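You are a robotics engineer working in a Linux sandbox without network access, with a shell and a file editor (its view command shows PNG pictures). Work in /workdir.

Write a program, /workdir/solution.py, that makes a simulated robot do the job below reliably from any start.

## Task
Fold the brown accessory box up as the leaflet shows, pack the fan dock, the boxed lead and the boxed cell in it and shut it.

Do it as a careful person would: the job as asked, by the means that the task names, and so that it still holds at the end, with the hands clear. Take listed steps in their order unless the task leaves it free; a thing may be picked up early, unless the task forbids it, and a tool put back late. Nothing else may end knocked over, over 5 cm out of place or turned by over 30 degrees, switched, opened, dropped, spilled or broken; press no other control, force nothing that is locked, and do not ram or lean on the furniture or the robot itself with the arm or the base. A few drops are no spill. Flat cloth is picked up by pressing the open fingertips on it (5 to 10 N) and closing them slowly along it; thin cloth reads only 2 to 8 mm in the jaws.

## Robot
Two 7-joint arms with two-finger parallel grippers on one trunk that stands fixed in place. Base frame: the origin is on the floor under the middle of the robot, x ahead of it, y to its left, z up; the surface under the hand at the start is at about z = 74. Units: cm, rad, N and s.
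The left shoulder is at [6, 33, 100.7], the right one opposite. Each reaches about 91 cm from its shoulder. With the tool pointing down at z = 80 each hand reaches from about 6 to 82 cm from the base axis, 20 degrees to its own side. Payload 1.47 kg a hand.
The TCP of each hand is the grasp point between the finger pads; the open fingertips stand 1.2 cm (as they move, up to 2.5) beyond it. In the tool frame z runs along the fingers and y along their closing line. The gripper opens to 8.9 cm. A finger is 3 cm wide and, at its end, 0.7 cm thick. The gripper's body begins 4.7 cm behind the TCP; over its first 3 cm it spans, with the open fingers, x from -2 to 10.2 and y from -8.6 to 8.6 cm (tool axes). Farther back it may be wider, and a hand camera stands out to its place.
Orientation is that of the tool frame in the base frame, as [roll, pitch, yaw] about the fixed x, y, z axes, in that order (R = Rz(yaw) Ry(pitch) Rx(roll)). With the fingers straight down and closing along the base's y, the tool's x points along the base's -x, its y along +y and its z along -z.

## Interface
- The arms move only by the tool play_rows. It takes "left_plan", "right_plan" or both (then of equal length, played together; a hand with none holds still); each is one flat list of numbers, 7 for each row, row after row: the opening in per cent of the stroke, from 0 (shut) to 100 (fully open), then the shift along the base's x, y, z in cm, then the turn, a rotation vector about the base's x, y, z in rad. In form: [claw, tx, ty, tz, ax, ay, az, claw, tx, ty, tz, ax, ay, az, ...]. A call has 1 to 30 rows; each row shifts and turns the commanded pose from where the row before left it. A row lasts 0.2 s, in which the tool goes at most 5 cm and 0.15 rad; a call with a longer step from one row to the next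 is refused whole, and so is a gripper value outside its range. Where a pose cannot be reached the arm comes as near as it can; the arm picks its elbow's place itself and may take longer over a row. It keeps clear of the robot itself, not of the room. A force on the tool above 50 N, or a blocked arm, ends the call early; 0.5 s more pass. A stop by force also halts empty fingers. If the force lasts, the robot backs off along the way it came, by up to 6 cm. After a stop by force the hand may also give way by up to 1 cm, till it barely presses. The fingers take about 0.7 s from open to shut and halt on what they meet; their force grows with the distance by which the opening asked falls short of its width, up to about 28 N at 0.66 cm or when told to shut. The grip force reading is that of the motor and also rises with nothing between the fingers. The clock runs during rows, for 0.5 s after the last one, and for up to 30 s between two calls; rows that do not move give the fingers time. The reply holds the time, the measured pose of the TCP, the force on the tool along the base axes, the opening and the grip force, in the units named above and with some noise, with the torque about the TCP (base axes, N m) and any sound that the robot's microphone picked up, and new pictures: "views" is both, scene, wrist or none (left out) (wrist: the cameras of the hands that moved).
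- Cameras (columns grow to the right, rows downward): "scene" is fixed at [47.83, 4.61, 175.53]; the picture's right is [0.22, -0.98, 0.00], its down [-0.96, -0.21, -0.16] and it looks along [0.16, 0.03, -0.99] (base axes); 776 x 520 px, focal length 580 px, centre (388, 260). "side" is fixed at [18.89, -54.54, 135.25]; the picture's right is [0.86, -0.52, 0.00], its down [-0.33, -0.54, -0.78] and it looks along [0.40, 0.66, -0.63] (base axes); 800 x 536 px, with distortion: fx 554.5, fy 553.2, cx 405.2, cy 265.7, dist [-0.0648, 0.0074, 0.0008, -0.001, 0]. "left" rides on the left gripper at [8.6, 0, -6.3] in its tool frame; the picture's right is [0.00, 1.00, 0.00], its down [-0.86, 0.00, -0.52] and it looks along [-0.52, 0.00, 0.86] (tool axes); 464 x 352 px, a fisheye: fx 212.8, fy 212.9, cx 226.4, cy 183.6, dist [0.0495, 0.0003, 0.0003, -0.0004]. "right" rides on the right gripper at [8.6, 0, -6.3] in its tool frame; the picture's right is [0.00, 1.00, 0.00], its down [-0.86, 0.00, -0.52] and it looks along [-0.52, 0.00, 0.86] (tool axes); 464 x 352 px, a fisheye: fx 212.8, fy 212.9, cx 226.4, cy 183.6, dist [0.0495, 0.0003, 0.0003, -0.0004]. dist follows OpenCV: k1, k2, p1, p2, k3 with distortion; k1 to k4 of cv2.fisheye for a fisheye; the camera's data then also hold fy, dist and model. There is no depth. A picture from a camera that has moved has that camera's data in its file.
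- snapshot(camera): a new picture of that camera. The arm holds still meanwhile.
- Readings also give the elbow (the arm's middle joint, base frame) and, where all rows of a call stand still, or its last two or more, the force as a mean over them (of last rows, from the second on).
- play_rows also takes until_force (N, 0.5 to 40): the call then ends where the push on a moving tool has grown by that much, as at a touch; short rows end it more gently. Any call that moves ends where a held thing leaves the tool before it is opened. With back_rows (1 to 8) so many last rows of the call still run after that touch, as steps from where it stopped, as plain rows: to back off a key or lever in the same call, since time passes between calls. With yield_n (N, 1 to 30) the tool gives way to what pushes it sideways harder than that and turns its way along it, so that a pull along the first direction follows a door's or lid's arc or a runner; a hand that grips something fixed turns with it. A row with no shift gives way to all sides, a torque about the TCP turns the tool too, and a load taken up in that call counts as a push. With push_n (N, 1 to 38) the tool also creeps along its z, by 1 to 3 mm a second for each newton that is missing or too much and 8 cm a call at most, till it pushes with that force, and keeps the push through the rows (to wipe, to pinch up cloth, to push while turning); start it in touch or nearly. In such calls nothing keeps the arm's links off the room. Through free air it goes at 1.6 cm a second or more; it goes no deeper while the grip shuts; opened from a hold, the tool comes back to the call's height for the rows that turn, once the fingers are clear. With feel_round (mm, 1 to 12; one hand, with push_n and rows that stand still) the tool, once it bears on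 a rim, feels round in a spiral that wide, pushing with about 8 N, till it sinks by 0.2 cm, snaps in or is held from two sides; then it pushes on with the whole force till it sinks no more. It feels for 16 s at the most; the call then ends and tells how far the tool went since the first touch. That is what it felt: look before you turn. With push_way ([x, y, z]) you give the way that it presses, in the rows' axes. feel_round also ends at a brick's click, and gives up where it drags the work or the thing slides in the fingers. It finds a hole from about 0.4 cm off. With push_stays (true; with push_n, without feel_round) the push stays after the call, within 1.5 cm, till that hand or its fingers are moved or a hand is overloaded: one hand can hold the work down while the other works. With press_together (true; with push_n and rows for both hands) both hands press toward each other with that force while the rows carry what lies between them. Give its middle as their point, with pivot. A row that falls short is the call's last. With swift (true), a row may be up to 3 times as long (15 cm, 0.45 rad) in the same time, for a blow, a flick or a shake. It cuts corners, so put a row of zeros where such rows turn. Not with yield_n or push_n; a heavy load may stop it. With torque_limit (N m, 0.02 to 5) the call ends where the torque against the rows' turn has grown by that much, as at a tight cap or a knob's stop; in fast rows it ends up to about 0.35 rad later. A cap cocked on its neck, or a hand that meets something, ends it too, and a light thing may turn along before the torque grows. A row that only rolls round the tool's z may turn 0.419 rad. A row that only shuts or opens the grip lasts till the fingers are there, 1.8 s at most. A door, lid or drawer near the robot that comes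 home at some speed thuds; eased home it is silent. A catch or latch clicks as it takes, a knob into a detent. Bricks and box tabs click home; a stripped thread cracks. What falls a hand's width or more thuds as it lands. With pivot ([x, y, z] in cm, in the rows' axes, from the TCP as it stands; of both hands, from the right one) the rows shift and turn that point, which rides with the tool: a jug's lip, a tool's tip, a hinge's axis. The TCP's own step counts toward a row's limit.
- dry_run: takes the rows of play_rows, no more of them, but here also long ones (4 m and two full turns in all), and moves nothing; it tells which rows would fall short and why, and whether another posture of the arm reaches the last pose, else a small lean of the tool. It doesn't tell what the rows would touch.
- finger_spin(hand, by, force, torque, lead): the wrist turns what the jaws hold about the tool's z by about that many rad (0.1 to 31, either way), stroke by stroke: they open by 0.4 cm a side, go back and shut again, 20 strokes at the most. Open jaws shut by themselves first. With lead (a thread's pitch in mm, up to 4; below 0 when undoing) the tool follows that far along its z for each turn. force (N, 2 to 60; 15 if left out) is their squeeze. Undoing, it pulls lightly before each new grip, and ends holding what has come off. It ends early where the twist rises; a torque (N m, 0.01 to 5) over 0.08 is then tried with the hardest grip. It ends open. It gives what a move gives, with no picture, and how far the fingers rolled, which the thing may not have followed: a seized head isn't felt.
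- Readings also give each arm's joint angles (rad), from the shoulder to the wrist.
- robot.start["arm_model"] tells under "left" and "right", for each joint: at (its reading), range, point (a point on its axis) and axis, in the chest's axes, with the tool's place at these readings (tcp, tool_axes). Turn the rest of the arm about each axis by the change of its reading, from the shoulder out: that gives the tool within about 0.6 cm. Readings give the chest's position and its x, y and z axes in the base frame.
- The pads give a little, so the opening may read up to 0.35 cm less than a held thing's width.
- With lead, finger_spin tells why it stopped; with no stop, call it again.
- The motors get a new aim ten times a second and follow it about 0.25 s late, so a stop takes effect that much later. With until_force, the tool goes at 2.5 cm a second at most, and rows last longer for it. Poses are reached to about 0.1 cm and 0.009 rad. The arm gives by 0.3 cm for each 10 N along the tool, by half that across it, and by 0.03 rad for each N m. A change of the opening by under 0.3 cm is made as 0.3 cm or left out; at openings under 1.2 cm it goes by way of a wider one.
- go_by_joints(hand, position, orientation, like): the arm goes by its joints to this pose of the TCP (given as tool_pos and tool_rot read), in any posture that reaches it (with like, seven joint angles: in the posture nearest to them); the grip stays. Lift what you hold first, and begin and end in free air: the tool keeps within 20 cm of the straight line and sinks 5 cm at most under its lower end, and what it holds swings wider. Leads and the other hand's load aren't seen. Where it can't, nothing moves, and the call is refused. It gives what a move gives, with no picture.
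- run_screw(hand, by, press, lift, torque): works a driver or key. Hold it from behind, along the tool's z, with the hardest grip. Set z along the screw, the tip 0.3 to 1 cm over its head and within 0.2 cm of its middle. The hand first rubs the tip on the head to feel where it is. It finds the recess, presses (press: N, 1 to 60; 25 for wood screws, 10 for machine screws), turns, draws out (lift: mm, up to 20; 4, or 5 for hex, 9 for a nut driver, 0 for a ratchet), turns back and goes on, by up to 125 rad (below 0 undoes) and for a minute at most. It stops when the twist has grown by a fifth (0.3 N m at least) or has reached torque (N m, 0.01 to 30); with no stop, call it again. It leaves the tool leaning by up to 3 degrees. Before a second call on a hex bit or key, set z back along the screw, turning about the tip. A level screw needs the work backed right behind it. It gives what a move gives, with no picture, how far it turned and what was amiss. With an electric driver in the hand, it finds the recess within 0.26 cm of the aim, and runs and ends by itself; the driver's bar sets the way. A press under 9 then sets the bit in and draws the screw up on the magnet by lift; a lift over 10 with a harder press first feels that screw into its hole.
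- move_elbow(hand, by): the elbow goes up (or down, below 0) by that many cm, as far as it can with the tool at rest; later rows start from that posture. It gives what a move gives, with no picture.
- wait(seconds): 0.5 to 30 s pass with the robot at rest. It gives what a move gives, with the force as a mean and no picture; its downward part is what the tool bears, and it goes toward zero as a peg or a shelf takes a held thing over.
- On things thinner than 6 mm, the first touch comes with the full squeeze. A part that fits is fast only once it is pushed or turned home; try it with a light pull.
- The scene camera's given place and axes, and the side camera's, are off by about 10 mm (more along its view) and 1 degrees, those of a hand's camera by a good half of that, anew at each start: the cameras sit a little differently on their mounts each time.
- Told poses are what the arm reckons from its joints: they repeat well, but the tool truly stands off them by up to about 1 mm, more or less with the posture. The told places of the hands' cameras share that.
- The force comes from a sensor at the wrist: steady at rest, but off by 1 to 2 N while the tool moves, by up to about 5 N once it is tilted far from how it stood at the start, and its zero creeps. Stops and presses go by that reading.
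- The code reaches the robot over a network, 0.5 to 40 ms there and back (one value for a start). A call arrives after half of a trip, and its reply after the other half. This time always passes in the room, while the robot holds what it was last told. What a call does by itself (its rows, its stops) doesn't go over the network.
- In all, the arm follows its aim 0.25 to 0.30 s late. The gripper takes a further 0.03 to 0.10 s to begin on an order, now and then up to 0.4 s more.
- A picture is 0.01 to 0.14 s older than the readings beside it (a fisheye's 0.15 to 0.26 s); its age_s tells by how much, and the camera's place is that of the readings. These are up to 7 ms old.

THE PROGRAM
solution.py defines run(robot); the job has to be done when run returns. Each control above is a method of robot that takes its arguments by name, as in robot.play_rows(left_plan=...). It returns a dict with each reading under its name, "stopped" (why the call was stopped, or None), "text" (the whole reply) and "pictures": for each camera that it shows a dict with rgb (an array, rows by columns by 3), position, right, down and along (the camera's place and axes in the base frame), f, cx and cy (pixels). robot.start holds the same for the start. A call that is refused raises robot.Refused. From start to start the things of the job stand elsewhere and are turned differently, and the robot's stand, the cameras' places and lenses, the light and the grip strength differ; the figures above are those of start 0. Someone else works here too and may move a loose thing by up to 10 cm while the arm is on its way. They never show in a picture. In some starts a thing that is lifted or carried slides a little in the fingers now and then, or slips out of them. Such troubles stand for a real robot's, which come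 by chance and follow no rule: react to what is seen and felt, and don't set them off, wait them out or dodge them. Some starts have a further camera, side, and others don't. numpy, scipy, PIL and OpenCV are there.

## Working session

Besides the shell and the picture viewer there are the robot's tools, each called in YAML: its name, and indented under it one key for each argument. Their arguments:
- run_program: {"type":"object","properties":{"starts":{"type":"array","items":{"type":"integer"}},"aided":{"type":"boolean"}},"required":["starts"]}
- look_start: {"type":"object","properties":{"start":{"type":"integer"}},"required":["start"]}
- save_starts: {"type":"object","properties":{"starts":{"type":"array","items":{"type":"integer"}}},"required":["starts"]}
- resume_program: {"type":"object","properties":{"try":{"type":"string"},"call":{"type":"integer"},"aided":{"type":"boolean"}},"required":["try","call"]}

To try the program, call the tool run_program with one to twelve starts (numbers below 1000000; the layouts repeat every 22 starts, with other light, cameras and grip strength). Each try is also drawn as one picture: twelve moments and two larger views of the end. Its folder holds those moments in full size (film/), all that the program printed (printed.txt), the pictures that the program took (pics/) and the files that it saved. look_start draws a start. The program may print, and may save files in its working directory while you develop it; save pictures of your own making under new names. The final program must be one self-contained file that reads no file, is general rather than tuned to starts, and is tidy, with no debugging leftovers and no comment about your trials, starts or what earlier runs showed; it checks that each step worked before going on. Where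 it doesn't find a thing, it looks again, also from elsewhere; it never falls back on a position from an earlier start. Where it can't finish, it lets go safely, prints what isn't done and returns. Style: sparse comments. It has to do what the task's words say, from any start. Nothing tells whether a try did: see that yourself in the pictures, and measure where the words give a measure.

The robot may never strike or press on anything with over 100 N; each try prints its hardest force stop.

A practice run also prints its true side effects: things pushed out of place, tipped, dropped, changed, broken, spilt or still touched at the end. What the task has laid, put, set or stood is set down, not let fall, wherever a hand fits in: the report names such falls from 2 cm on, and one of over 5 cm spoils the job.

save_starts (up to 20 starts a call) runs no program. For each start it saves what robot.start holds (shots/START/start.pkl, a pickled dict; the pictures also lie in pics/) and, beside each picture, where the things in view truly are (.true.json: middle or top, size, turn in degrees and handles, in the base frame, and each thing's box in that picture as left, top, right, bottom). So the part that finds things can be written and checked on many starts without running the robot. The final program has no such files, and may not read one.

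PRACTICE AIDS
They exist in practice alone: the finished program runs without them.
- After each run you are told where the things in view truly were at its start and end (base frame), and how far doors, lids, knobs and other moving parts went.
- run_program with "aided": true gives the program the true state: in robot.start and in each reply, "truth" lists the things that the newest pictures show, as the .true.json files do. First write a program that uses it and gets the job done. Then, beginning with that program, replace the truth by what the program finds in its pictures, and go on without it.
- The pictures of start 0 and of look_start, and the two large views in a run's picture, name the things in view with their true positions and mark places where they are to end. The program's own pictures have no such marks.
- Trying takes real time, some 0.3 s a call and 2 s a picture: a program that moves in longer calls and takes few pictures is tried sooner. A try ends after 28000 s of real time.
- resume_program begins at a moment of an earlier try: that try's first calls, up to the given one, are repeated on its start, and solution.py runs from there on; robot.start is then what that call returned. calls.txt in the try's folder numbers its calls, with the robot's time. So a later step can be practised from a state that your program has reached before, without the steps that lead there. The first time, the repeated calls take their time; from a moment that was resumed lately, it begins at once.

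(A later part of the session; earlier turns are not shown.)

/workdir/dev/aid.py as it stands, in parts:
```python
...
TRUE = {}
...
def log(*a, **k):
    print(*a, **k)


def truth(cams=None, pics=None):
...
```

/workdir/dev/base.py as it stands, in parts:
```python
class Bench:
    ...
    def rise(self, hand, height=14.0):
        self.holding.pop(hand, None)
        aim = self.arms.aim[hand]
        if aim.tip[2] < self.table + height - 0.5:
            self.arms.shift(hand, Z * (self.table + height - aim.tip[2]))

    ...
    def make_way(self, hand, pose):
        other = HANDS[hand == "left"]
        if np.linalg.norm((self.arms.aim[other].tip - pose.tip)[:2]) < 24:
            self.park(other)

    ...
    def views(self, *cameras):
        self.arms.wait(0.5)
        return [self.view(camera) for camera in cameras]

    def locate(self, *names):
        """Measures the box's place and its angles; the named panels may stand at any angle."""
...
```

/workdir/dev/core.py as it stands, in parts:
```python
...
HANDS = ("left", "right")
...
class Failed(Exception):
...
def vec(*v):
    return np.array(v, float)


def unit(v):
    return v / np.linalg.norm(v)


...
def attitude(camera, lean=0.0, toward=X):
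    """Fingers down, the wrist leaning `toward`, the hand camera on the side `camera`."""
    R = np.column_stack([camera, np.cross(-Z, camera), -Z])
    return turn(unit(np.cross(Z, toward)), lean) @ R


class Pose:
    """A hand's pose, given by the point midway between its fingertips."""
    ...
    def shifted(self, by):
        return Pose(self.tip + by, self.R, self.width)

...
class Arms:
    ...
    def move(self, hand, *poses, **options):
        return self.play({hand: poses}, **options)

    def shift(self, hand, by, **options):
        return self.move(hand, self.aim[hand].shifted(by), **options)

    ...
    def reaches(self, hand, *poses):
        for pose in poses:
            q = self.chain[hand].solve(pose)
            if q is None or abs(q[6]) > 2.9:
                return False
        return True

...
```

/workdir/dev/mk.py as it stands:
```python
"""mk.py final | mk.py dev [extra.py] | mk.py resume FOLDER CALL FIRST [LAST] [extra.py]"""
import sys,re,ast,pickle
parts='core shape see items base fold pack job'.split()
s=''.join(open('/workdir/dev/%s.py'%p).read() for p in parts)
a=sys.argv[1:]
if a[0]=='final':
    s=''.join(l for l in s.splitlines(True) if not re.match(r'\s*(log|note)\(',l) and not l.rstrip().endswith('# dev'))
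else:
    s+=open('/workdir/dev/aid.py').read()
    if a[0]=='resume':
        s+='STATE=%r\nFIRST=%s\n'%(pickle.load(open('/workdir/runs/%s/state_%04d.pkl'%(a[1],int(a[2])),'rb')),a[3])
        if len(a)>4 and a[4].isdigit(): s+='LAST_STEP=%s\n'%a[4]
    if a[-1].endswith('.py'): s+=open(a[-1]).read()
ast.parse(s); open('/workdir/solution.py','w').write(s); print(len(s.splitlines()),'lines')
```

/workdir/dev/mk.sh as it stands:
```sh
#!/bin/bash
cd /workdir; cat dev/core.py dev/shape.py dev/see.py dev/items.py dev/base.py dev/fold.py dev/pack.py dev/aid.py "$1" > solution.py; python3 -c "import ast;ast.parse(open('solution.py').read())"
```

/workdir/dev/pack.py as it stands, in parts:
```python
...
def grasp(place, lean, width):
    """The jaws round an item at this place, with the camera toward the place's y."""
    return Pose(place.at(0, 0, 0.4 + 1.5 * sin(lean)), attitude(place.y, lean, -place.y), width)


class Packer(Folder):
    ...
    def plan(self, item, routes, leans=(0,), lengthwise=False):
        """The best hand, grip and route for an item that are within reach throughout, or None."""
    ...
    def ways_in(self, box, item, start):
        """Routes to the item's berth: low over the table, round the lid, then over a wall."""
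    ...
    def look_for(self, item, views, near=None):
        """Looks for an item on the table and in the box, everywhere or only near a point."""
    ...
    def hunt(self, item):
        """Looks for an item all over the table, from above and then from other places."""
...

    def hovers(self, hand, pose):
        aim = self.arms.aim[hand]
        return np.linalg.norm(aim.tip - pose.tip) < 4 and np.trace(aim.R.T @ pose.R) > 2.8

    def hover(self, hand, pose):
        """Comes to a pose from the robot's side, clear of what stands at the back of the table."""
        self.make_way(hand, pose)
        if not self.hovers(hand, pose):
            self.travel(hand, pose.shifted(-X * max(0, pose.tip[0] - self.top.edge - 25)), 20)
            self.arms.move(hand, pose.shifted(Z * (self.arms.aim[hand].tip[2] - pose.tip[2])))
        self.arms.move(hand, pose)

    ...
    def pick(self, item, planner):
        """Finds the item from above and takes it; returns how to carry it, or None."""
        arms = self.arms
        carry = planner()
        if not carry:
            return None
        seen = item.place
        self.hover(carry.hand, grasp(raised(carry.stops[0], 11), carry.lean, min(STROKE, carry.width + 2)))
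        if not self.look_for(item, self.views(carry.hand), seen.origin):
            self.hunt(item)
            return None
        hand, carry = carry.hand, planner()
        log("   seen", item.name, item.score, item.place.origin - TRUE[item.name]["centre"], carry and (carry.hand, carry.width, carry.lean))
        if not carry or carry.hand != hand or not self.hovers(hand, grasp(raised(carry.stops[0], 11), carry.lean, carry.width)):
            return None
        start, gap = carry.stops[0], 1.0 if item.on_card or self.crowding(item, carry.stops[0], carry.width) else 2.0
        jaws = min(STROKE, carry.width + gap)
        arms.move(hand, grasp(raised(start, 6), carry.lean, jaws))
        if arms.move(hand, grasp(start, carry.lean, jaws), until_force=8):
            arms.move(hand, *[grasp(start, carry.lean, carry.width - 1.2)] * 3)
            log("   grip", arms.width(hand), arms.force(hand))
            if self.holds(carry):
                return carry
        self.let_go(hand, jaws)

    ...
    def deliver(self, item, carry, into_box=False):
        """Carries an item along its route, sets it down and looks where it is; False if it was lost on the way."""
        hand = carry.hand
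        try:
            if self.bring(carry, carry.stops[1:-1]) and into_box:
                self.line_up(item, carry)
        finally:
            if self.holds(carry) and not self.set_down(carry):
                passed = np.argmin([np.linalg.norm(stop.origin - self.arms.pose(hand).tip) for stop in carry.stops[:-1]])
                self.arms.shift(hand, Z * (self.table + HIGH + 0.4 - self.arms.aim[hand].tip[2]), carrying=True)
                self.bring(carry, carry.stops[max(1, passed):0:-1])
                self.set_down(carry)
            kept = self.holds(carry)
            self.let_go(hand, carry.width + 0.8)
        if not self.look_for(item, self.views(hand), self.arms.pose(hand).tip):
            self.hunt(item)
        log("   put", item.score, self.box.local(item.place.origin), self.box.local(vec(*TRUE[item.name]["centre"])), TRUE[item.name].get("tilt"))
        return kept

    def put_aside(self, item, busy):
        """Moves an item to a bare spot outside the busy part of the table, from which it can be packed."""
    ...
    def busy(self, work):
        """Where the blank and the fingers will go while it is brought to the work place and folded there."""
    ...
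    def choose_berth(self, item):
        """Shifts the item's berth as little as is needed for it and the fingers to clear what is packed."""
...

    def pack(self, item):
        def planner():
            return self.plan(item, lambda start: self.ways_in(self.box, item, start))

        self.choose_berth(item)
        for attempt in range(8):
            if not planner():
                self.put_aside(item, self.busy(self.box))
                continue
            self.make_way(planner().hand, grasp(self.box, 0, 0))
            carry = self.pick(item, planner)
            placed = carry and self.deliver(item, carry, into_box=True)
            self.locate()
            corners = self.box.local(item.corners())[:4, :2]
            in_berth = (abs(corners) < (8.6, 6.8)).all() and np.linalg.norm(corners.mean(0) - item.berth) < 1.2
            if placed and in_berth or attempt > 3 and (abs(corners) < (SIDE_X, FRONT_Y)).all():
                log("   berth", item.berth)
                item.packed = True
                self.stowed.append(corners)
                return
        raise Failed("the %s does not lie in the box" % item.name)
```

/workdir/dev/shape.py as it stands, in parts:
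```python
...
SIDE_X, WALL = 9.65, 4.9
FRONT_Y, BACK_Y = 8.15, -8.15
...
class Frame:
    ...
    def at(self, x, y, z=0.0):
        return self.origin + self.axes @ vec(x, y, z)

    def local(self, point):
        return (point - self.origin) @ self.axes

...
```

```bash
cd /workdir; cat dev/aid.py; cat tmp/drop.py; echo ----; cat tmp/x3.py; ls runs | tail -20; tail -40 runs/080_start205/log.txt
```

```text
import pickle, sys, zlib
np.set_printoptions(precision=2, suppress=True, linewidth=200)
TRUE = {}
SHORT = {"right side": "nS", "left side": "fS", "right front ear": "nFE", "left front ear": "fFE", "right back ear": "nBE", "left back ear": "fBE",
         "front wall": "FW", "wall top": "WT", "inner wall": "IW", "back wall": "BW", "lid": "LID", "lid flap": "FL", "right lid wing": "nW", "left lid wing": "fW"}
ROBOT = [None]
LAST = {}
QUIET = False
TABLE = [74.0]


def log(*a, **k):
    print(*a, **k)


def truth(cams=None, pics=None):
    seen = {}
    for c in cams or HANDS:
        r = ROBOT[0].snapshot(camera=c)
        if pics is not None:
            pics.update(r["pictures"])
        for t in r.get("truth") or []:
            seen[t["name"].replace("brown accessory box", "").strip() or "box"] = t
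    TRUE.update(seen)
    return seen


def show(tag, s):
    b = s.get("box")
    ch = []
    for k, v in SHORT.items():
        if k in s and abs(s[k]["now"] - LAST.get(k, 0)) > (0.4 if k == 'lid' else 1.5):
            LAST[k] = s[k]["now"]
            ch.append("%s=%.0f" % (v, s[k]["now"]))
    pos = b and "%.1f %.1f %.0f t%.0f" % (*b["centre"][:2], b["yaw"], b["tilt"])
    print(" [%s #%d]" % (tag, ROBOT[0].n), pos if pos != LAST.get("pos") else "", " ".join(ch))
    LAST["pos"] = pos


def note(tag, cams=None):
    show(tag, truth(cams))


def true_name(name, side):
    name = name.replace("near", "right" if side > 0 else "left").replace("far", "left" if side > 0 else "right")
    return name.replace("wing", "lid wing").replace("flap", "lid flap")


NAMES = [named(p, s) for p in ("side", "front ear", "back ear", "wing") for s in (-1, 1)] + ["front wall", "wall top", "inner wall", "back wall", "lid", "flap"]


def true_frame(s, side=None):
    b = s["box"]
    heading = b["yaw"] + 270.0
    if "right side" in s and "left side" in s:
        d = np.array(s["left side"]["pivot"]) - s["right side"]["pivot"]
        h = np.degrees(np.arctan2(d[1], d[0])) + 90
        heading += np.clip((h - heading + 180) % 360 - 180, -0.5, 0.5)
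    heading = (heading + 180) % 360 - 180
    return Frame([b["centre"][0], b["centre"][1], TABLE[0]], heading, side or (1 if heading > 0 else -1))


PlainJob, plain_run = Job, run
SH = lambda n: "".join(w[0] for w in n.split()).upper() + ("i" if "wing" in n else "")


class Job(PlainJob):
    """Saves every picture that the program takes, and compares with the truth."""
    why = None

    def view(self, camera):
        r = ROBOT[0].snapshot(camera=camera)
        p = r["pictures"][camera]
        self.seen = {t["name"].replace("brown accessory box", "").strip() or "box": t for t in r.get("truth") or []}
        TRUE.update(self.seen)
        pickle.dump(dict(camera=camera, pic={**p, "rgb": cv2.imencode(".png", p["rgb"])[1]}, links={h: self.arms.links(h) for h in HANDS}, truth=dict(TRUE), seen=list(self.seen),
                         why=self.why, mounts={c: m.copy() for c, m in self.mounts.items()}, greys=self.greys, angles=dict(self.angles),
                         box=self.box and (self.box.origin, self.box.heading, self.box.side)), open("view_%04d.pkl" % ROBOT[0].n, "wb"))
        return View(camera, p, {h: self.arms.links(h) for h in HANDS}, self.mounts[camera], self.greys.get(camera))

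    def locate(self, *names):
        self.why = (ROBOT[0].n, "locate", names)
        try:
            return super().locate(*names)
        finally:
            self.why = (ROBOT[0].n, "other", ())
            pickle.dump(self.state(), open("state_%04d.pkl" % ROBOT[0].n, "wb"))
            if "box" in TRUE:
                t = true_frame(TRUE, self.box.side)
                A = {n: TRUE.get(true_name(n, t.side), {"now": 0})["now"] for n in NAMES}
                print(" err", t.local(self.box.origin)[:2], "%.1f" % self.box.turn_from(t),
                      *["%s %.0f/%.0f" % (SH(n), a, A[n]) for n, a in self.angles.items() if n in names or abs(a - A[n]) > 12], end="")
            show("look", TRUE)

    def state(self):
        fr = lambda f: f and (f.origin.tolist(), float(f.heading), f.side)
        return dict(mounts={c: m.tolist() for c, m in self.mounts.items()}, greys={c: m.tolist() for c, m in self.greys.items()}, table=float(self.table), box=fr(self.box),
                    work=fr(self.work), angles={n: float(a) for n, a in self.angles.items()}, holding=self.holding, items=[(fr(i.place), i.packed) for i in self.items],
                    edge=float(self.top.edge), room=zlib.compress(np.clip(self.top.room, 0, 12).astype(np.uint8).tobytes()))

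    def __init__(self, robot):
        if STATE:
            robot.start.setdefault("pictures", {})
        super().__init__(robot)
        if STATE:
            s, fr = STATE, lambda f: f and Frame(*f)
            self.mounts, self.greys = ({c: np.array(m) for c, m in s[k].items()} for k in ("mounts", "greys"))
            self.table, self.box, self.work, self.angles, self.holding = s["table"], fr(s["box"]), fr(s["work"]), s["angles"], s["holding"]
            for i, (f, p) in zip(self.items, s["items"]):
                i.place, i.packed = fr(f), p
            t = self.top = Table.__new__(Table)
            t.xs, t.ys, t.edge = np.arange(15, 100, 0.5), np.arange(-75, 75, 0.5), s["edge"]
            t.room = np.frombuffer(zlib.decompress(s["room"]), np.uint8).reshape(len(t.xs), -1).astype(float)

    def steps(self):
        return [(w, f) for k, (w, f) in enumerate(super().steps()) if FIRST <= k <= LAST_STEP]


def run(robot):
    ROBOT[0] = Spy(robot)
    if TERSE:
        sys.stdout = open("log.txt", "w", buffering=1)
    plain_run(ROBOT[0])
    if TERSE:
        sys.stdout = sys.__stdout__
        print("".join(l[:160] for l in open("log.txt") if re.search("Could not|Not done|The box is|REFUSED", l)))


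STATE, FIRST, LAST_STEP, TERSE = None, 0, 99, True


class Spy:
    def __init__(self, robot):
        self.r = robot
        self.n = 0
        self.start = robot.start
        self.Refused = robot.Refused
        if "arm_model" not in self.start:
            self.start["arm_model"] = MODEL

    def __getattr__(self, name):
        def call(**kw):
            self.n += 1
            try:
                rep = getattr(self.r, name)(**kw)
            except self.r.Refused as e:
                print("REFUSED", name, str(e)[:200])
                raise
            x = [l for l in rep["text"].split("\n") if not l.startswith(("left", "right", "chest", "t:", "stops so far")) and "as much as was asked" not in l and "left the tool" not in l]
            if x and name != "snapshot":
                print("NOTE", self.n, name, [l[:150] for l in x])
            return rep
        return call


MODEL = {'left': {'at': [1.32732, -0.70721, -0.76376, 2.18533, -0.46653, 1.51704, -2.41554], 'range': [[-3.05433, 3.05433], [-2.02458, 2.05949], [-3.05433, 3.05433], [-0.05236, 3.15905], [-3.05433, 3.05433], [-1.65806, 3.10669], [-3.05433, 3.05433]], 'point': [[6.0, 33.0, 0.0], [6.0, 33.0, 0.0], [1.41, 51.48, 22.27], [5.63, 49.55, 24.74], [33.81, 29.21, 29.77], [33.81, 29.21, 29.77], [39.48, 24.17, 20.06]], 'axis': [[0.0, 0.0, -1.0], [0.9705, 0.2411, 0.0], [0.1567, -0.6306, -0.7602], [0.5742, 0.6844, -0.4493], [-0.7469, 0.6627, 0.0549], [0.6637, 0.748, -0.0002], [0.001, -0.0006, 1.0]], 'slides': [False, False, False, False, False, False, False], 'tcp': [39.47, 24.18, 5.08], 'tool_axes': [[-1.0, -0.0003, 0.001], [-0.0002, 1.0, 0.0006], [-0.001, 0.0006, -1.0]]}, 'right': {'at': [0.50615, -0.00646, 0.06842, 1.96262, 0.00017, 1.1849, -2.56651], 'range': [[-3.05433, 3.05433], [-2.02458, 2.05949],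 [-3.05433, 3.05433], [-0.05236, 3.15905], [-3.05433, 3.05433], [-1.65806, 3.10669], [-3.05433, 3.05433]], 'point': [[6.0, -33.0, 0.0], [6.0, -33.0, 0.0], [5.84, -33.09, 29.3], [10.24, -30.24, 29.33], [39.33, -11.41, 23.64], [39.33, -11.41, 23.64], [45.72, -7.28, 13.94]], 'axis': [[0.0, 0.0, 1.0], [-0.4848, 0.8746, 0.0], [-0.0056, -0.0031, 1.0], [-0.5434, 0.8395, -0.0004], [0.778, 0.5034, -0.376], [-0.5433, 0.8395, -0.0002], [0.0005, 0.0001, -1.0]], 'slides': [False, False, False, False, False, False, False], 'tcp': [45.73, -7.28, -1.04], 'tool_axes': [[-1.0, 0.0006, -0.0005], [0.0006, 1.0, 0.0001], [0.0005, 0.0001, -1.0]]}}

OldJob = Job
class Job(OldJob):
    """Practice only: lets each item go once, at a share of the leg over the wall."""
    def bring(self, carry, stops):
        name = {5.4: "fan dock", 4.4: "boxed lead"}.get(carry.width, "boxed cell")
        if name in DROP and len(stops) > 2:
            k = DROP.pop(name)
            a, b = stops[-2:]
            mid = a.moved(k * (b.origin - a.origin), k * b.turn_from(a))
            OldJob.bring(self, carry, [*stops[:-1], mid])
            print("   DROP", name, self.box.local(mid.origin))
            self.arms.grip(carry.hand, min(STROKE, carry.width + 1.5))
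            self.arms.wait(1)
            self.arms.shift(carry.hand, 2 * Z)
            self.arms.grip(carry.hand, carry.width - 1.2)
            return False
        return OldJob.bring(self, carry, stops)
----

OldJob = Job
class Job(OldJob):
    """Practice only: lets each item go once, at a share of the leg over the wall."""
    def bring(self, carry, stops):
        name = {5.4: "fan dock", 4.4: "boxed lead"}.get(carry.width, "boxed cell")
        if name in DROP and len(stops) > 2:
            k = DROP.pop(name)
            a, b = stops[-2:]
            mid = a.moved(k * (b.origin - a.origin), k * b.turn_from(a))
            OldJob.bring(self, carry, [*stops[:-1], mid])
            print("   DROP", name, self.box.local(mid.origin))
            self.arms.grip(carry.hand, min(STROKE, carry.width + 1.5))
            self.arms.wait(1)
            self.arms.shift(carry.hand, 2 * Z)
            self.arms.grip(carry.hand, carry.width - 1.2)
            return False
        return OldJob.bring(self, carry, stops)
DROP = {"fan dock": 0.6, "boxed cell": 0.6}
070_start121
070_start122
071_start120
072_start120
073_start120
074_start120
075_start120
076_start124
076_start128
076_start131
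076_start204
077_start205
077_start206
077_start207
077_start208
077_start209
077_start210
078_start205
079_start205
080_start205
   grip 2.59 [ 0.2 -0.3  0.5]
   brought 2.59 
   located 0.98 err [-0.13  0.12] -0.0 NFE 84/0 WT 53/82 [look #474]  
   brought 2.59 
   down 0.29 [-0.1 -0.1  0.9] 2.59
   put [0.83 0.87 0.16] [-3.32 -2.85  0.3 ] [-3.23 -2.94  1.26] 0
   located 0.98 err [-0.14  0.11] -0.1 NFE 83/0 WT 53/82 [look #485]  
   berth [-3.3 -2.9]
== shut the box
   located 1.00 err [-0.14  0.11] -0.0 NFE 83/0 WT 53/82 [look #489]  
   located 0.99 err [-0.12  0.13] -0.1 NFE 83/0 WT 53/82 BW 18/18 L 3/2 [look #494]  
   pressed [-7.9  1.7 19.9] 2.286   hold [-4.   0.6 20.9] [-0.04  8.1   5.04]
   located 0.94 err [-0.19  0.14] 0.2 NFE 85/0 WT 54/82 [look #505]  
 [up #512] 52.2 6.5 -173 t1 BW=90 LID=16
 [half #515] 52.2 6.5 -173 t0 fBE=90 LID=55
 [ajar #519]  LID=69
 [guided #523]  LID=76 FL=105
Could not shut the box: the lid catches on something
   located 0.88 err [-0.13  0.21] 0.1 NFE 86/0 WT 54/82 [look #535]  nBE=88 BW=50 LID=47 FL=84
   located 0.97 err [-0.12  0.17] -0.1 NFE 86/0 WT 53/82 BW 48/50 L 49/47 [look #540]  
   pressed [-8.2  1.7 20.1] 2.292   hold [-2.7  0.6 20.6] [0.12 8.24 5.01]
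   located 0.92 err [-0.24  0.17] -0.0 NFE 86/0 WT 54/82 [look #549] 52.3 6.5 -173 t0 
 [up #556]  BW=65 LID=53
 [half #559]  nS=91 nBE=92 fBE=95 BW=84 LID=64
 [ajar #563]  fBE=92 BW=86 LID=75
 [guided #567]  fS=91 LID=80 FL=99
Could not shut the box: the lid catches on something
   located 0.86 err [-0.13  0.17] -0.1 NFE 86/0 WT 54/82 [look #579]  nBE=89 BW=50 LID=49 FL=84
   located 0.96 err [-0.12  0.14] -0.3 NFE 86/0 WT 54/82 BW 49/50 L 51/49 [look #584]  
   pressed [-7.6  1.2 18.9] 2.293   hold [-2.4  0.5 20.9] [0.05 8.27 4.98]
   located 0.97 err [-0.14  0.13] -0.1 NFE 86/0 WT 54/82 [look #593]  fBE=89
 [up #600] 52.4 6.5 -173 t0 BW=63 LID=55
Could not shut the box: the lid catches on something
   located 0.86 err [-0.13  0.16] 0.3 NFE 85/0 WT 54/82 L 38/50 [look #610]  nBE=92 BW=52 LID=50
   located 0.96 err [-0.13  0.11] 0.1 NFE 86/0 WT 54/82 BW 51/52 L 51/50 [look #615]  
   pressed [-6.4  1.6 19.7] 2.293   hold [-2.3  0.6 20.4] [0.1  8.19 5.  ]
   located 0.97 err [-0.16  0.15] 0.2 NFE 86/0 WT 55/82 [look #624]  fBE=93 WT=82 IW=97
 [up #631]  BW=64 LID=55
Could not shut the box: the lid catches on something
Not done: shut the box
```

```bash
cd /workdir; ls runs/080_start205 | head -50; head -30 runs/080_start205/log.txt; ls runs/080_start205/pics | head -40; python3 - <<'E'
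import pickle
for f in ('runs/080_start205/state_0023.pkl','runs/078_start205/state_0068.pkl'):
    s=pickle.load(open(f,'rb')); print({k:v for k,v in s.items() if k in('box','items','holding')})
E
```

```text
calls.txt
film
film.png
log.txt
pics
printed.txt
solution.py
state_0023.pkl
state_0034.pkl
state_0045.pkl
state_0056.pkl
state_0067.pkl
state_0082.pkl
state_0093.pkl
state_0097.pkl
state_0124.pkl
state_0136.pkl
state_0148.pkl
state_0160.pkl
state_0172.pkl
state_0184.pkl
state_0196.pkl
state_0208.pkl
state_0218.pkl
state_0233.pkl
state_0245.pkl
state_0257.pkl
state_0269.pkl
state_0281.pkl
state_0293.pkl
state_0305.pkl
state_0317.pkl
state_0327.pkl
state_0342.pkl
state_0354.pkl
state_0366.pkl
state_0378.pkl
state_0390.pkl
state_0402.pkl
state_0414.pkl
state_0426.pkl
state_0436.pkl
state_0451.pkl
state_0462.pkl
state_0474.pkl
state_0485.pkl
state_0489.pkl
state_0494.pkl
state_0505.pkl
state_0535.pkl
== pack the fan dock
   seen fan dock [0.7  0.78 0.71] [-0.06  0.14 -0.96] ('left', 5.4, 0)
   grip 5.4 [-0.1 -0.2 -0.2]
   brought 5.4 
   DROP fan dock [6.94 5.6  6.  ]
   put [0.3  0.66 0.63] [5.59 4.82 0.3 ] [6.88 4.94 3.06] 54
   located 1.08 err [-0.22  0.03] 0.2 NFE 90/0 [look #23] 53.0 5.9 -180 t0 nS=89 fS=89 fFE=90 nBE=92 fBE=94 FW=90 WT=81 IW=98 BW=44 LID=4 FL=84 nW=97 fW=96
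   seen fan dock [0.31 0.69 0.63] [-1.07 -0.03 -2.76] ('left', 5.4, 0)
   located 1.03 err [-0.16  0.01] -0.2 NFE 90/0 [look #34] 53.0 5.7 -180 t0 
   seen fan dock [0.3  0.69 0.64] [-1.26 -0.12 -2.76] ('left', 5.4, 0)
   located 0.96 err [-0.14  0.  ] 0.0 NFE 90/0 [look #45] 53.0 5.6 -180 t0 BW=42 LID=4
   seen fan dock [0.31 0.7  0.64] [-1.24 -0.03 -2.76] ('left', 5.4, 0)
   located 0.97 err [-0.14  0.02] 0.0 NFE 90/0 WT 67/81 [look #56] 53.0 5.5 -180 t0 
   seen fan dock [0.29 0.71 0.65] [-1.24  0.03 -2.76] ('left', 5.4, 0)
   located 0.91 err [-0.12  0.11] -0.2 NFE 90/0 WT 62/81 [look #67] 53.0 5.3 180 t0 
   berth [ 4.8 -0. ]
== pack the boxed lead
   seen boxed lead [0.88 0.93 0.19] [-0.1   0.05 -0.86] ('left', 4.4, 0)
   grip 4.32 [-0.2  0.   0. ]
   brought 4.32 
   located 0.85 err [-0.13  0.11] -0.2 NFE 90/0 WT 62/81 [look #82]  
   brought 4.32 
   down 0.08 [-0.1 -0.2  0.5] 4.32
   put [0.93 0.92 0.21] [-3.31  2.24  0.3 ] [-3.18  2.18  1.16] 0
   located 0.91 err [-0.14  0.12] -0.2 NFE 90/0 WT 58/81 [look #93]  
   berth [-3.2  2.3]
== pack the boxed cell
   located 0.92 err [-0.14  0.12] -0.3 NFE 90/0 WT 56/81 [look #97]  
   seen boxed cell [0.82 0.47 0.17] [-0.29 -0.02 -0.96] ('right', 2.6, 0)
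   grip 2.59 [-0.4  0.1  0. ]
1000_right.json
1000_right.png
1001_scene.json
1001_scene.png
1008_left.json
1008_left.png
1010_left.json
1010_left.png
1011_right.json
1011_right.png
1012_scene.json
1012_scene.png
1014_left.json
1014_left.png
1015_right.json
1015_right.png
1016_scene.json
1016_scene.png
1019_left.json
1019_left.png
1020_right.json
1020_right.png
1021_scene.json
1021_scene.png
1030_left.json
1030_left.png
1031_right.json
1031_right.png
1032_scene.json
1032_scene.png
1038_left.json
1038_left.png
1039_right.json
1039_right.png
1041_left.json
1041_left.png
1042_right.json
1042_right.png
1045_left.json
1045_left.png
{'box': ([52.779953491730325, 5.926523174755673, 74.04448861988344], 90.45223797088555, 1), 'holding': {}, 'items': [(([58.31439899813127, 10.868956655061586, 74.34449206036884], 1.5, 1), False), (([65.63913040784246, 32.96887426816966, 74.04449206036884], 51.5, 1), False), (([50.91551466967193, -45.292035371113265, 74.04449206036884], 151.5, 1), False)]}
{'box': ([52.80752166799107, 5.907679272604078, 74.04448835311666], 90.34638272564823, 1), 'holding': {}, 'items': [(([57.61640780881477, 5.993336454376167, 74.34449206036884], 1.5, 1), True), (([50.67699857529787, 10.386906536881794, 74.34449206036884], 5.5, 1), False), (([50.91551466967193, -45.292035371113265, 74.04449206036884], 151.5, 1), False)]}
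```

```bash
cd /workdir; cat dev/mont.py; python3 - <<'E'
import pickle,cv2,numpy as np,glob
ims=[]
for d,n in (('080_start205',(12,35)),('078_start205',(55,70))):
    for f in sorted(glob.glob('runs/%s/view_*.pkl'%d)):
        k=int(f[-8:-4])
        if n[0]<=k<=n[1]:
            v=pickle.load(open(f,'rb'))
            if v['camera']=='left':
                im=cv2.imdecode(v['pic']['rgb'],1)[:,:,::-1].copy()
                cv2.putText(im,'%s %d'%(d[:3],k),(5,20),0,0.6,(0,0,255),2)
                ims.append(im)
print(len(ims))
ims=ims[:3]+ims[-3:]
cv2.imwrite('tmp/m.png',np.vstack([np.hstack(ims[:3]),np.hstack(ims[3:])]))
E
```

```text
import sys,cv2,numpy as np
# usage: mont.py out cols scale files...  (file[:x0,y0,x1,y1])
out,cols,sc=sys.argv[1],int(sys.argv[2]),float(sys.argv[3])
ims=[]
for f in sys.argv[4:]:
    c=None
    if ':' in f: f,c=f.split(':'); c=list(map(int,c.split(',')))
    im=cv2.imread(f)
    if c: im=im[c[1]:c[3],c[0]:c[2]]
    im=cv2.resize(im,None,fx=sc,fy=sc,interpolation=cv2.INTER_CUBIC if sc>1 else cv2.INTER_AREA)
    cv2.putText(im,f.split('/')[-1][:-4],(4,16),0,0.5,(0,255,255),1)
    ims.append(im)
h=max(i.shape[0] for i in ims); w=max(i.shape[1] for i in ims)
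ims=[cv2.copyMakeBorder(i,0,h-i.shape[0],0,w-i.shape[1],0) for i in ims]
while len(ims)%cols: ims.append(ims[0]*0)
cv2.imwrite(out,np.vstack([np.hstack(ims[i:i+cols]) for i in range(0,len(ims),cols)]))
6
```

View /workdir/tmp/m.png

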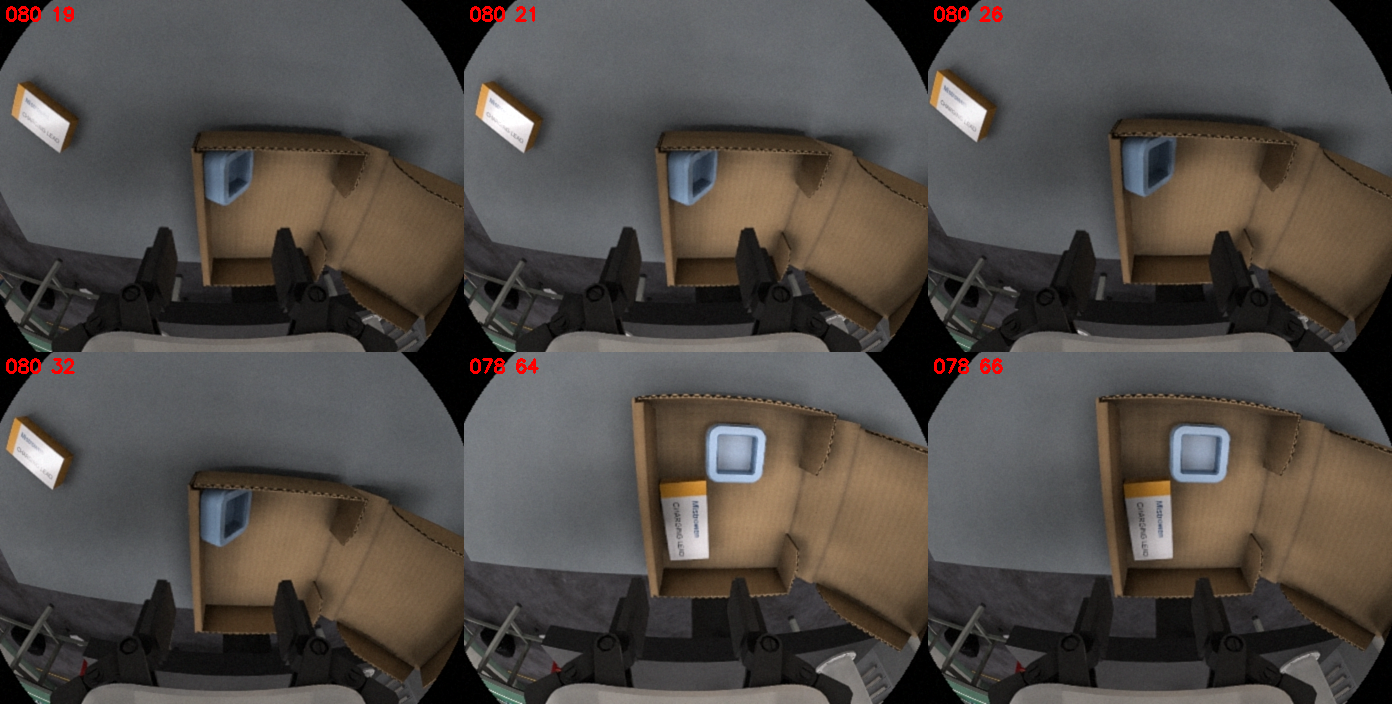

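```bash
cd /workdir; cat > tmp/x4.py <<'E'

OldJob = Job
class Job(OldJob):
    def steps(self):
        return [("find", lambda: None), ("drag", self.drag)]

    def drag(self):
        item = [i for i in self.items if not i.packed][0]
        item.on_card = True
        arms, hand = self.arms, "left"
        for force in (5, 5):
            spot = item.place.origin
            way = unit((self.box.origin - spot) * vec(1, 1, 0))
            pose = Pose(spot, attitude(self.box.x))
            self.hover(hand, pose.shifted(11 * Z))
            arms.move(hand, pose.shifted(6 * Z))
            arms.move(hand, pose, until_force=4)
            print("touch", self.box.local(arms.pose(hand).tip), arms.force(hand))
            for k in range(3):
                arms.shift(hand, way * 1.0, step=0.25, push_n=force, push_way=[0, 0, -1])
                truth(("scene",))
                print("drag", self.box.local(arms.pose(hand).tip), arms.force(hand), self.box.local(vec(*TRUE[item.name]["centre"])), TRUE[item.name].get("tilt"))
            self.rise(hand, 12)
            self.look_for(item, self.views(hand), spot)
            self.locate()
            print("now", item.score, self.box.local(item.place.origin), self.box.local(vec(*TRUE[item.name]["centre"])), TRUE[item.name].get("tilt"))
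TERSE = False
E
python3 dev/mk.py resume 078_start205 68 10 10 tmp/x4.py
```

```text
1739 lines
```

resume_program:
  try: "078_start205"
  call: 545
  aided: true

```text
start 205: the program ran to its end; ended at 816 s after 32 calls; force stops 0; side effects: ac dock was dropped, not set down; ac lead was dropped, not set down; fan dock was let fall 6 cm into its place; boxed lead was let fall 6 cm into its place; picture: runs/081_start205/film.png
truly, at the start (base frame, cm): brown accessory box middle [65.7, 1.2, 74.1], turned 150.0 degrees; fan dock middle [76.1, 38.5, 75.0], turned -56.0 degrees; brown accessory box inside top [65.7, 1.0, 74.3], turned 150.0 degrees; boxed lead middle [65.8, 33.1, 74.9], turned -129.0 degrees; boxed cell middle [51.2, -45.5, 75.0], turned -28.0 degrees; brown accessory box right lid wing middle [45.7, -11.6, 74.1], turned to 0.0 degrees (shut 90.0, open 0.0); brown accessory box lid middle [55.4, -16.8, 74.1], turned to 0.0 degrees (shut 90.0, open 0.0); brown accessory box right back ear middle [50.0, -2.0, 74.1], turned to 0.0 degrees (shut 90.0, open 0.0); brown accessory box lid flap middle [50.6, -25.2, 74.1], turned to 0.0 degrees (shut 90.0, open 0.0); brown accessory box back wall middle [60.5, -8.1, 74.1], turned to -0.0 degrees (shut 90.0, open 0.0); brown accessory box right front ear middle [60.6, 16.5, 74.1], turned to -0.0 degrees (shut 90.0, open 0.0); brown accessory box right side middle [55.2, 7.2, 74.1], turned to 0.0 degrees (shut 90.0, open 0.0); brown accessory box left lid wing middle [64.9, -22.6, 74.1], turned to 0.0 degrees (shut 90.0, open 0.0); brown accessory box left back ear middle [71.0, -14.0, 74.1], turned to 0.0 degrees (shut 90.0, open 0.0); brown accessory box front wall middle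 [71.0, 10.4, 74.1], turned to -0.0 degrees (shut 90.0, open 0.0); brown accessory box wall top middle [72.4, 12.8, 74.1], turned to -0.0 degrees (shut 90.0, open 0.0)
truly, at the end (base frame, cm): brown accessory box middle [53.0, 5.9, 74.1], turned -180.0 degrees; fan dock middle [59.8, 3.2, 75.3], turned -90.0 degrees; brown accessory box inside top [53.0, 5.7, 74.3], turned -180.0 degrees; boxed lead middle [52.6, 6.4, 75.2], turned -164.0 degrees; boxed cell middle [51.2, -45.5, 75.0], turned -28.0 degrees; brown accessory box lid flap middle [53.1, -14.8, 90.3], turned to 83.6 degrees (shut 90.0, open 0.0); brown accessory box wall top middle [52.9, 13.8, 79.1], turned to 80.7 degrees (shut 90.0, open 0.0); brown accessory box inner wall middle [52.9, 13.4, 76.8], turned to 98.3 degrees (shut 90.0, open 0.0); brown accessory box front wall middle [52.9, 14.1, 76.6], turned to 89.5 degrees (shut 90.0, open 0.0); brown accessory box left side middle [62.7, 6.0, 76.6], turned to 88.8 degrees (shut 90.0, open 0.0); brown accessory box right side middle [43.3, 5.8, 76.6], turned to 88.8 degrees (shut 90.0, open 0.0); brown accessory box left back ear middle [60.0, -1.7, 76.7], turned to 93.7 degrees (shut 90.0, open 0.0); brown accessory box right back ear middle [46.1, -1.9, 76.7], turned to 91.5 degrees (shut 90.0, open 0.0); brown accessory box back wall middle [53.1, -4.0, 75.8], turned to 43.5 degrees (shut 90.0, open 0.0); brown accessory box left front ear middle [59.7, 13.8, 76.7], turned to 89.6 degrees (shut 90.0, open 0.0); brown accessory box lid middle [53.1, -11.0, 83.2], turned to 4.1 degrees (shut 90.0, open 0.0)
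truly, parts that move: brown accessory box right lid wing turns from 90 (shut) to 0 (open) degrees: 0 at the start, 0 to 97.2 on the way, 97.2 at the end; brown accessory box lid turns from 90 (shut) to 0 (open) degrees: 0 at the start, 0 to 4.2 on the way, 4.1 at the end; brown accessory box right back ear turns from 90 (shut) to 0 (open) degrees: 0 at the start, 0 to 91.6 on the way, 91.5 at the end; brown accessory box lid flap turns from 90 (shut) to 0 (open) degrees: 0 at the start, 0 to 83.6 on the way, 83.6 at the end; brown accessory box back wall turns from 90 (shut) to 0 (open) degrees: -0 at the start, -0 to 43.9 on the way, 43.5 at the end; brown accessory box right front ear turns from 90 (shut) to 0 (open) degrees: -0 at the start, -0 to -0 on the way, -0 at the end; brown accessory box right side turns from 90 (shut) to 0 (open) degrees: 0 at the start, 0 to 88.8 on the way, 88.8 at the end; brown accessory box left lid wing turns from 90 (shut) to 0 (open) degrees: 0 at the start, 0 to 96.4 on the way, 96.4 at the end
== find
== drag
touch [-2.09  4.46  2.13] [-0.5  0.2  1. ]
drag [-1.62  3.71  2.13] [-1.5  1.7  4.3] [-1.59  3.7   1.16] 0
drag [-1.18  2.71  2.15] [-0.7  1.4  4.3] [-1.29  2.9   1.16] 0
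drag [-0.77  1.8   2.14] [-1.8  2.2  5.7] [-0.89  2.2   1.16] 0
   located 1.09 err [-0.18  0.01] -0.2 NFE 90/0 FWi 99/0 [look #16] 53.0 5.9 -180 t0 nS=89 fS=89 fFE=90 nBE=92 fBE=94 FW=90 WT=81 IW=98 BW=44 LID=4 FL=84 nW=97
now [0.86 0.85 0.2 ] [-1.02  2.31  0.3 ] [-0.91  2.2   1.16] 0
touch [-1.02  2.25  2.15] [ 0.  -0.3  0.2]
drag [-0.55  1.31  2.13] [-1.   1.2  4.7] [-0.51  1.4   1.16] 0
drag [-0.14  0.47  2.12] [-1.8  2.6  5.4] [-0.32  0.8   1.16] 0
drag [ 0.19 -0.49  2.15] [-0.6  1.8  3.2] [-0.22  0.6   1.16] 0
   located 0.98 err [-0.15 -0.02] -0.2 NFE 90/0 FWi 98/0 [look #32]  
now [0.82 0.83 0.2 ] [-0.34  0.66  0.3 ] [-0.25  0.52  1.16] 0
The box is folded, packed and shut.
```

```bash
cd /workdir; python3 dev/mk.py resume 080_start205 23 9 9 tmp/x4.py
```

```text
1739 lines
```

resume_program:
  try: "080_start205"
  call: 500
  aided: true

```text
start 205: the program ran to its end; ended at 768 s after 32 calls; force stops 0; side effects: none; picture: runs/082_start205/film.png
truly, at the start (base frame, cm): brown accessory box middle [65.7, 1.2, 74.1], turned 150.0 degrees; fan dock middle [76.1, 38.5, 75.0], turned -56.0 degrees; brown accessory box inside top [65.7, 1.0, 74.3], turned 150.0 degrees; boxed lead middle [65.8, 33.1, 74.9], turned -129.0 degrees; boxed cell middle [51.2, -45.5, 75.0], turned -28.0 degrees; brown accessory box right lid wing middle [45.7, -11.6, 74.1], turned to 0.0 degrees (shut 90.0, open 0.0); brown accessory box lid middle [55.4, -16.8, 74.1], turned to 0.0 degrees (shut 90.0, open 0.0); brown accessory box right back ear middle [50.0, -2.0, 74.1], turned to 0.0 degrees (shut 90.0, open 0.0); brown accessory box lid flap middle [50.6, -25.2, 74.1], turned to 0.0 degrees (shut 90.0, open 0.0); brown accessory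 box back wall middle [60.5, -8.1, 74.1], turned to -0.0 degrees (shut 90.0, open 0.0); brown accessory box right front ear middle [60.6, 16.5, 74.1], turned to -0.0 degrees (shut 90.0, open 0.0); brown accessory box right side middle [55.2, 7.2, 74.1], turned to 0.0 degrees (shut 90.0, open 0.0); brown accessory box left lid wing middle [64.9, -22.6, 74.1], turned to 0.0 degrees (shut 90.0, open 0.0); brown accessory box left back ear middle [71.0, -14.0, 74.1], turned to 0.0 degrees (shut 90.0, open 0.0); brown accessory box front wall middle [71.0, 10.4, 74.1], turned to -0.0 degrees (shut 90.0, open 0.0); brown accessory box wall top middle [72.4, 12.8, 74.1], turned to -0.0 degrees (shut 90.0, open 0.0)
truly, at the end (base frame, cm): brown accessory box middle [53.0, 5.9, 74.1], turned -180.0 degrees; fan dock middle [54.8, 7.0, 75.3], turned -90.0 degrees; brown accessory box inside top [53.0, 5.8, 74.3], turned -180.0 degrees; boxed lead middle [65.8, 33.1, 74.9], turned -129.0 degrees; boxed cell middle [51.2, -45.5, 75.0], turned -28.0 degrees; brown accessory box wall top middle [52.9, 13.8, 79.1], turned to 80.7 degrees (shut 90.0, open 0.0); brown accessory box lid flap middle [53.1, -14.7, 90.4], turned to 83.6 degrees (shut 90.0, open 0.0); brown accessory box inner wall middle [52.9, 13.4, 76.8], turned to 98.3 degrees (shut 90.0, open 0.0); brown accessory box front wall middle [52.9, 14.1, 76.6], turned to 89.5 degrees (shut 90.0, open 0.0); brown accessory box left side middle [62.7, 6.0, 76.6], turned to 88.8 degrees (shut 90.0, open 0.0); brown accessory box left front ear middle [59.7, 13.8, 76.7], turned to 89.6 degrees (shut 90.0, open 0.0); brown accessory box left back ear middle [60.0, -1.7, 76.7], turned to 93.7 degrees (shut 90.0, open 0.0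); brown accessory box right side middle [43.3, 5.9, 76.6], turned to 88.8 degrees (shut 90.0, open 0.0); brown accessory box back wall middle [53.0, -4.0, 75.9], turned to 43.6 degrees (shut 90.0, open 0.0); brown accessory box right back ear middle [46.1, -1.9, 76.7], turned to 91.5 degrees (shut 90.0, open 0.0); brown accessory box left lid wing middle [62.1, -9.7, 84.7], turned to 96.4 degrees (shut 90.0, open 0.0)
truly, parts that move: brown accessory box right lid wing turns from 90 (shut) to 0 (open) degrees: 0 at the start, 0 to 97.2 on the way, 97.2 at the end; brown accessory box lid turns from 90 (shut) to 0 (open) degrees: 0 at the start, 0 to 4.2 on the way, 4.1 at the end; brown accessory box right back ear turns from 90 (shut) to 0 (open) degrees: 0 at the start, 0 to 91.6 on the way, 91.5 at the end; brown accessory box lid flap turns from 90 (shut) to 0 (open) degrees: 0 at the start, 0 to 83.6 on the way, 83.6 at the end; brown accessory box back wall turns from 90 (shut) to 0 (open) degrees: -0 at the start, -0 to 43.9 on the way, 43.6 at the end; brown accessory box right front ear turns from 90 (shut) to 0 (open) degrees: -0 at the start, -0 to -0 on the way, -0 at the end; brown accessory box right side turns from 90 (shut) to 0 (open) degrees: 0 at the start, 0 to 88.8 on the way, 88.8 at the end; brown accessory box left lid wing turns from 90 (shut) to 0 (open) degrees: 0 at the start, 0 to 96.4 on the way, 96.4 at the end
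== find
== drag
touch [5.55 4.98 2.23] [ 0.  -0.1  1. ]
drag [5.01 4.38 2.24] [0.9 1.3 4.8] [6.45 3.82 1.26] 0
drag [4.13 3.55 2.23] [-0.1  0.4  4.8] [5.54 3.03 1.26] 0
drag [3.32 2.79 2.24] [ 0.3 -0.3  5.2] [4.84 2.34 1.26] 0
   located 1.12 err [-0.2   0.08] 0.1 NFE 90/0 FWi 98/0 NWi 100/0 [look #16] 53.0 5.9 -180 t0 nS=89 fS=89 fFE=90 nBE=92 fBE=94 FW=90 WT=81 IW=98 BW=44 LID=4 FL=84
now [0.46 0.89 0.78] [4.5  2.36 0.3 ] [4.72 2.29 1.26] 0
touch [4.43 2.44 0.85] [ 0.  -0.4  0.9]
drag [3.64 1.98 0.84] [0.  0.1 4.5] [3.82 1.8  1.26] 0
drag [2.89 1.57 0.85] [0.9 1.2 4.7] [3.11 1.4  1.26] 0
drag [2.05 1.13 0.86] [1.5 0.8 4.6] [2.21 0.91 1.26] 0
   located 1.13 err [-0.21  0.02] 0.0 NFE 90/0 NWi 98/0 [look #32]  fW=96
now [0.52 0.87 0.74] [2.11 1.1  0.3 ] [2.02 1.07 1.26] 0
The box is folded, packed and shut.
```

```bash
cd /workdir
python3 - <<'E'
p='dev/pack.py'; s=open(p).read()
a=s.index('    def pack(self, item):')
s=s[:a]+'''    def hemmed_in(self, item):
        """Whether the item is too near a wall of the box for the jaws, on either side of it."""
        beyond = (abs(self.box.local(item.corners())[:4, :2]) - (SIDE_X, FRONT_Y - 0.5)).max(1)
        return ((-1.6 < beyond) & (beyond < 2.5)).any()

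    def draw_clear(self, item):
        """Presses the item flat with a fingertip and draws it away from the wall."""
        arms, pose = self.arms, Pose(item.place.origin, attitude(X))
        way = (self.box.at(*item.berth) - pose.tip if item.on_card else pose.tip - self.box.origin) * vec(1, 1, 0)
        way *= min(1, 3.5 / np.linalg.norm(way))
        hand = HANDS[int(pose.tip[1] < 0)]
        if arms.reaches(hand, pose.shifted(11 * Z), pose.shifted(way)):
            self.hover(hand, pose.shifted(11 * Z))
            if not arms.move(hand, pose, until_force=4):
                arms.shift(hand, way, step=0.25, push_n=5, push_way=[0, 0, -1])
            self.rise(hand, 12)
            self.locate()
            self.find_again(item, hand, pose.tip)
            log("   drawn", self.box.local(item.place.origin), self.box.local(vec(*TRUE[item.name]["centre"])), TRUE[item.name].get("tilt"))

    def pack(self, item):
        def planner():
            return self.plan(item, lambda start: self.ways_in(self.box, item, start))

        self.choose_berth(item)
        carry = None
        for attempt in range(8):
            if self.hemmed_in(item) or item.on_card and not carry:
                self.draw_clear(item)
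            if not planner():
                self.put_aside(item, self.busy(self.box))
                continue
            self.make_way(planner().hand, grasp(self.box, 0, 0))
            carry = self.pick(item, planner)
            placed = carry and self.deliver(item, carry, into_box=True)
            self.locate()
            corners = self.box.local(item.corners())[:4, :2]
            in_berth = (abs(corners) < (8.6, 6.8)).all() and np.linalg.norm(corners.mean(0) - item.berth) < 1.2
            if placed and in_berth or attempt > 3 and (abs(corners) < (8.8, 7.2)).all():
                log("   berth", item.berth)
                item.packed = True
                self.stowed.append(corners)
                return
        raise Failed("the %s does not lie in the box" % item.name)
'''
s=s.replace('''    def hovers(self, hand, pose):''','''    def find_again(self, item, hand, near):
        """Looks for the item with this hand's camera, else everywhere; True if it is near the point."""
        found = self.look_for(item, self.views(hand), near)
        if not found:
            self.hunt(item)
        return found

    def hovers(self, hand, pose):''')
s=s.replace('''        if not self.look_for(item, self.views(carry.hand), seen.origin):
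            self.hunt(item)
            return None
''','''        if not self.find_again(item, carry.hand, item.place.origin):
            return None
''').replace('''        seen = item.place
''','')
s=s.replace('''        if not self.look_for(item, self.views(hand), self.arms.pose(hand).tip):
            self.hunt(item)
        log("   put"''','''        self.find_again(item, hand, self.arms.pose(hand).tip)
        log("   put"''')
open(p,'w').write(s)
E
grep -n "seen" dev/pack.py; cat tmp/drop.py > tmp/x3.py; echo 'DROP = {"fan dock": 0.6, "boxed lead": 0.5, "boxed cell": 0.6}' >> tmp/x3.py; python3 dev/mk.py resume 077_start205 477 9 12 tmp/x3.py
```

```text
91:        raise Failed("the %s is not to be seen" % item.name)
126:        log("   seen", item.name, item.score, item.place.origin - TRUE[item.name]["centre"], carry and (carry.hand, carry.width, carry.lean))
1758 lines
```

resume_program:
  try: "077_start205"
  call: 477
  aided: true

```text
start 205: the program ran to its end; ended at 1114 s after 457 calls; force stops 0; side effects: ac lead was dropped, not set down; boxed lead was let fall 5 cm into its place; picture: runs/083_start205/film.png
truly, at the start (base frame, cm): brown accessory box middle [65.7, 1.2, 74.1], turned 150.0 degrees; fan dock middle [76.1, 38.5, 75.0], turned -56.0 degrees; brown accessory box inside top [65.7, 1.0, 74.3], turned 150.0 degrees; boxed lead middle [65.8, 33.1, 74.9], turned -129.0 degrees; boxed cell middle [51.2, -45.5, 75.0], turned -28.0 degrees; brown accessory box right lid wing middle [45.7, -11.6, 74.1], turned to 0.0 degrees (shut 90.0, open 0.0); brown accessory box lid middle [55.4, -16.8, 74.1], turned to 0.0 degrees (shut 90.0, open 0.0); brown accessory box right back ear middle [50.0,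 -2.0, 74.1], turned to 0.0 degrees (shut 90.0, open 0.0); brown accessory box lid flap middle [50.6, -25.2, 74.1], turned to 0.0 degrees (shut 90.0, open 0.0); brown accessory box back wall middle [60.5, -8.1, 74.1], turned to -0.0 degrees (shut 90.0, open 0.0); brown accessory box right front ear middle [60.6, 16.5, 74.1], turned to -0.0 degrees (shut 90.0, open 0.0); brown accessory box right side middle [55.2, 7.2, 74.1], turned to 0.0 degrees (shut 90.0, open 0.0); brown accessory box left lid wing middle [64.9, -22.6, 74.1], turned to 0.0 degrees (shut 90.0, open 0.0); brown accessory box left back ear middle [71.0, -14.0, 74.1], turned to 0.0 degrees (shut 90.0, open 0.0); brown accessory box front wall middle [71.0, 10.4, 74.1], turned to -0.0 degrees (shut 90.0, open 0.0); brown accessory box wall top middle [72.4, 12.8, 74.1], turned to -0.0 degrees (shut 90.0, open 0.0)
truly, at the end (base frame, cm): 
truly, parts that move: brown accessory box right lid wing turns from 90 (shut) to 0 (open) degrees: 0 at the start, 0 to 97.2 on the way, 97.2 at the end; brown accessory box lid turns from 90 (shut) to 0 (open) degrees: 0 at the start, 0 to 4.2 on the way, 4 at the end; brown accessory box right back ear turns from 90 (shut) to 0 (open) degrees: 0 at the start, 0 to 91.6 on the way, 91.5 at the end; brown accessory box lid flap turns from 90 (shut) to 0 (open) degrees: 0 at the start, 0 to 83.6 on the way, 83.6 at the end; brown accessory box back wall turns from 90 (shut) to 0 (open) degrees: -0 at the start, -0 to 43.9 on the way, 43.6 at the end; brown accessory box right front ear turns from 90 (shut) to 0 (open) degrees: -0 at the start, -0 to -0 on the way, -0 at the end; brown accessory box right side turns from 90 (shut) to 0 (open) degrees: 0 at the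 start, 0 to 88.8 on the way, 88.8 at the end; brown accessory box left lid wing turns from 90 (shut) to 0 (open) degrees: 0 at the start, 0 to 96.4 on the way, 96.4 at the end
Could not pack the boxed lead: the boxed lead does not lie in the box
Could not pack the boxed lead: the boxed lead does not lie in the box
Could not pack the boxed lead: the boxed lead does not lie in the box
Could not pack the boxed lead: the boxed lead does not lie in the box
Not done: pack the boxed lead; pack the boxed cell; shut the box
```

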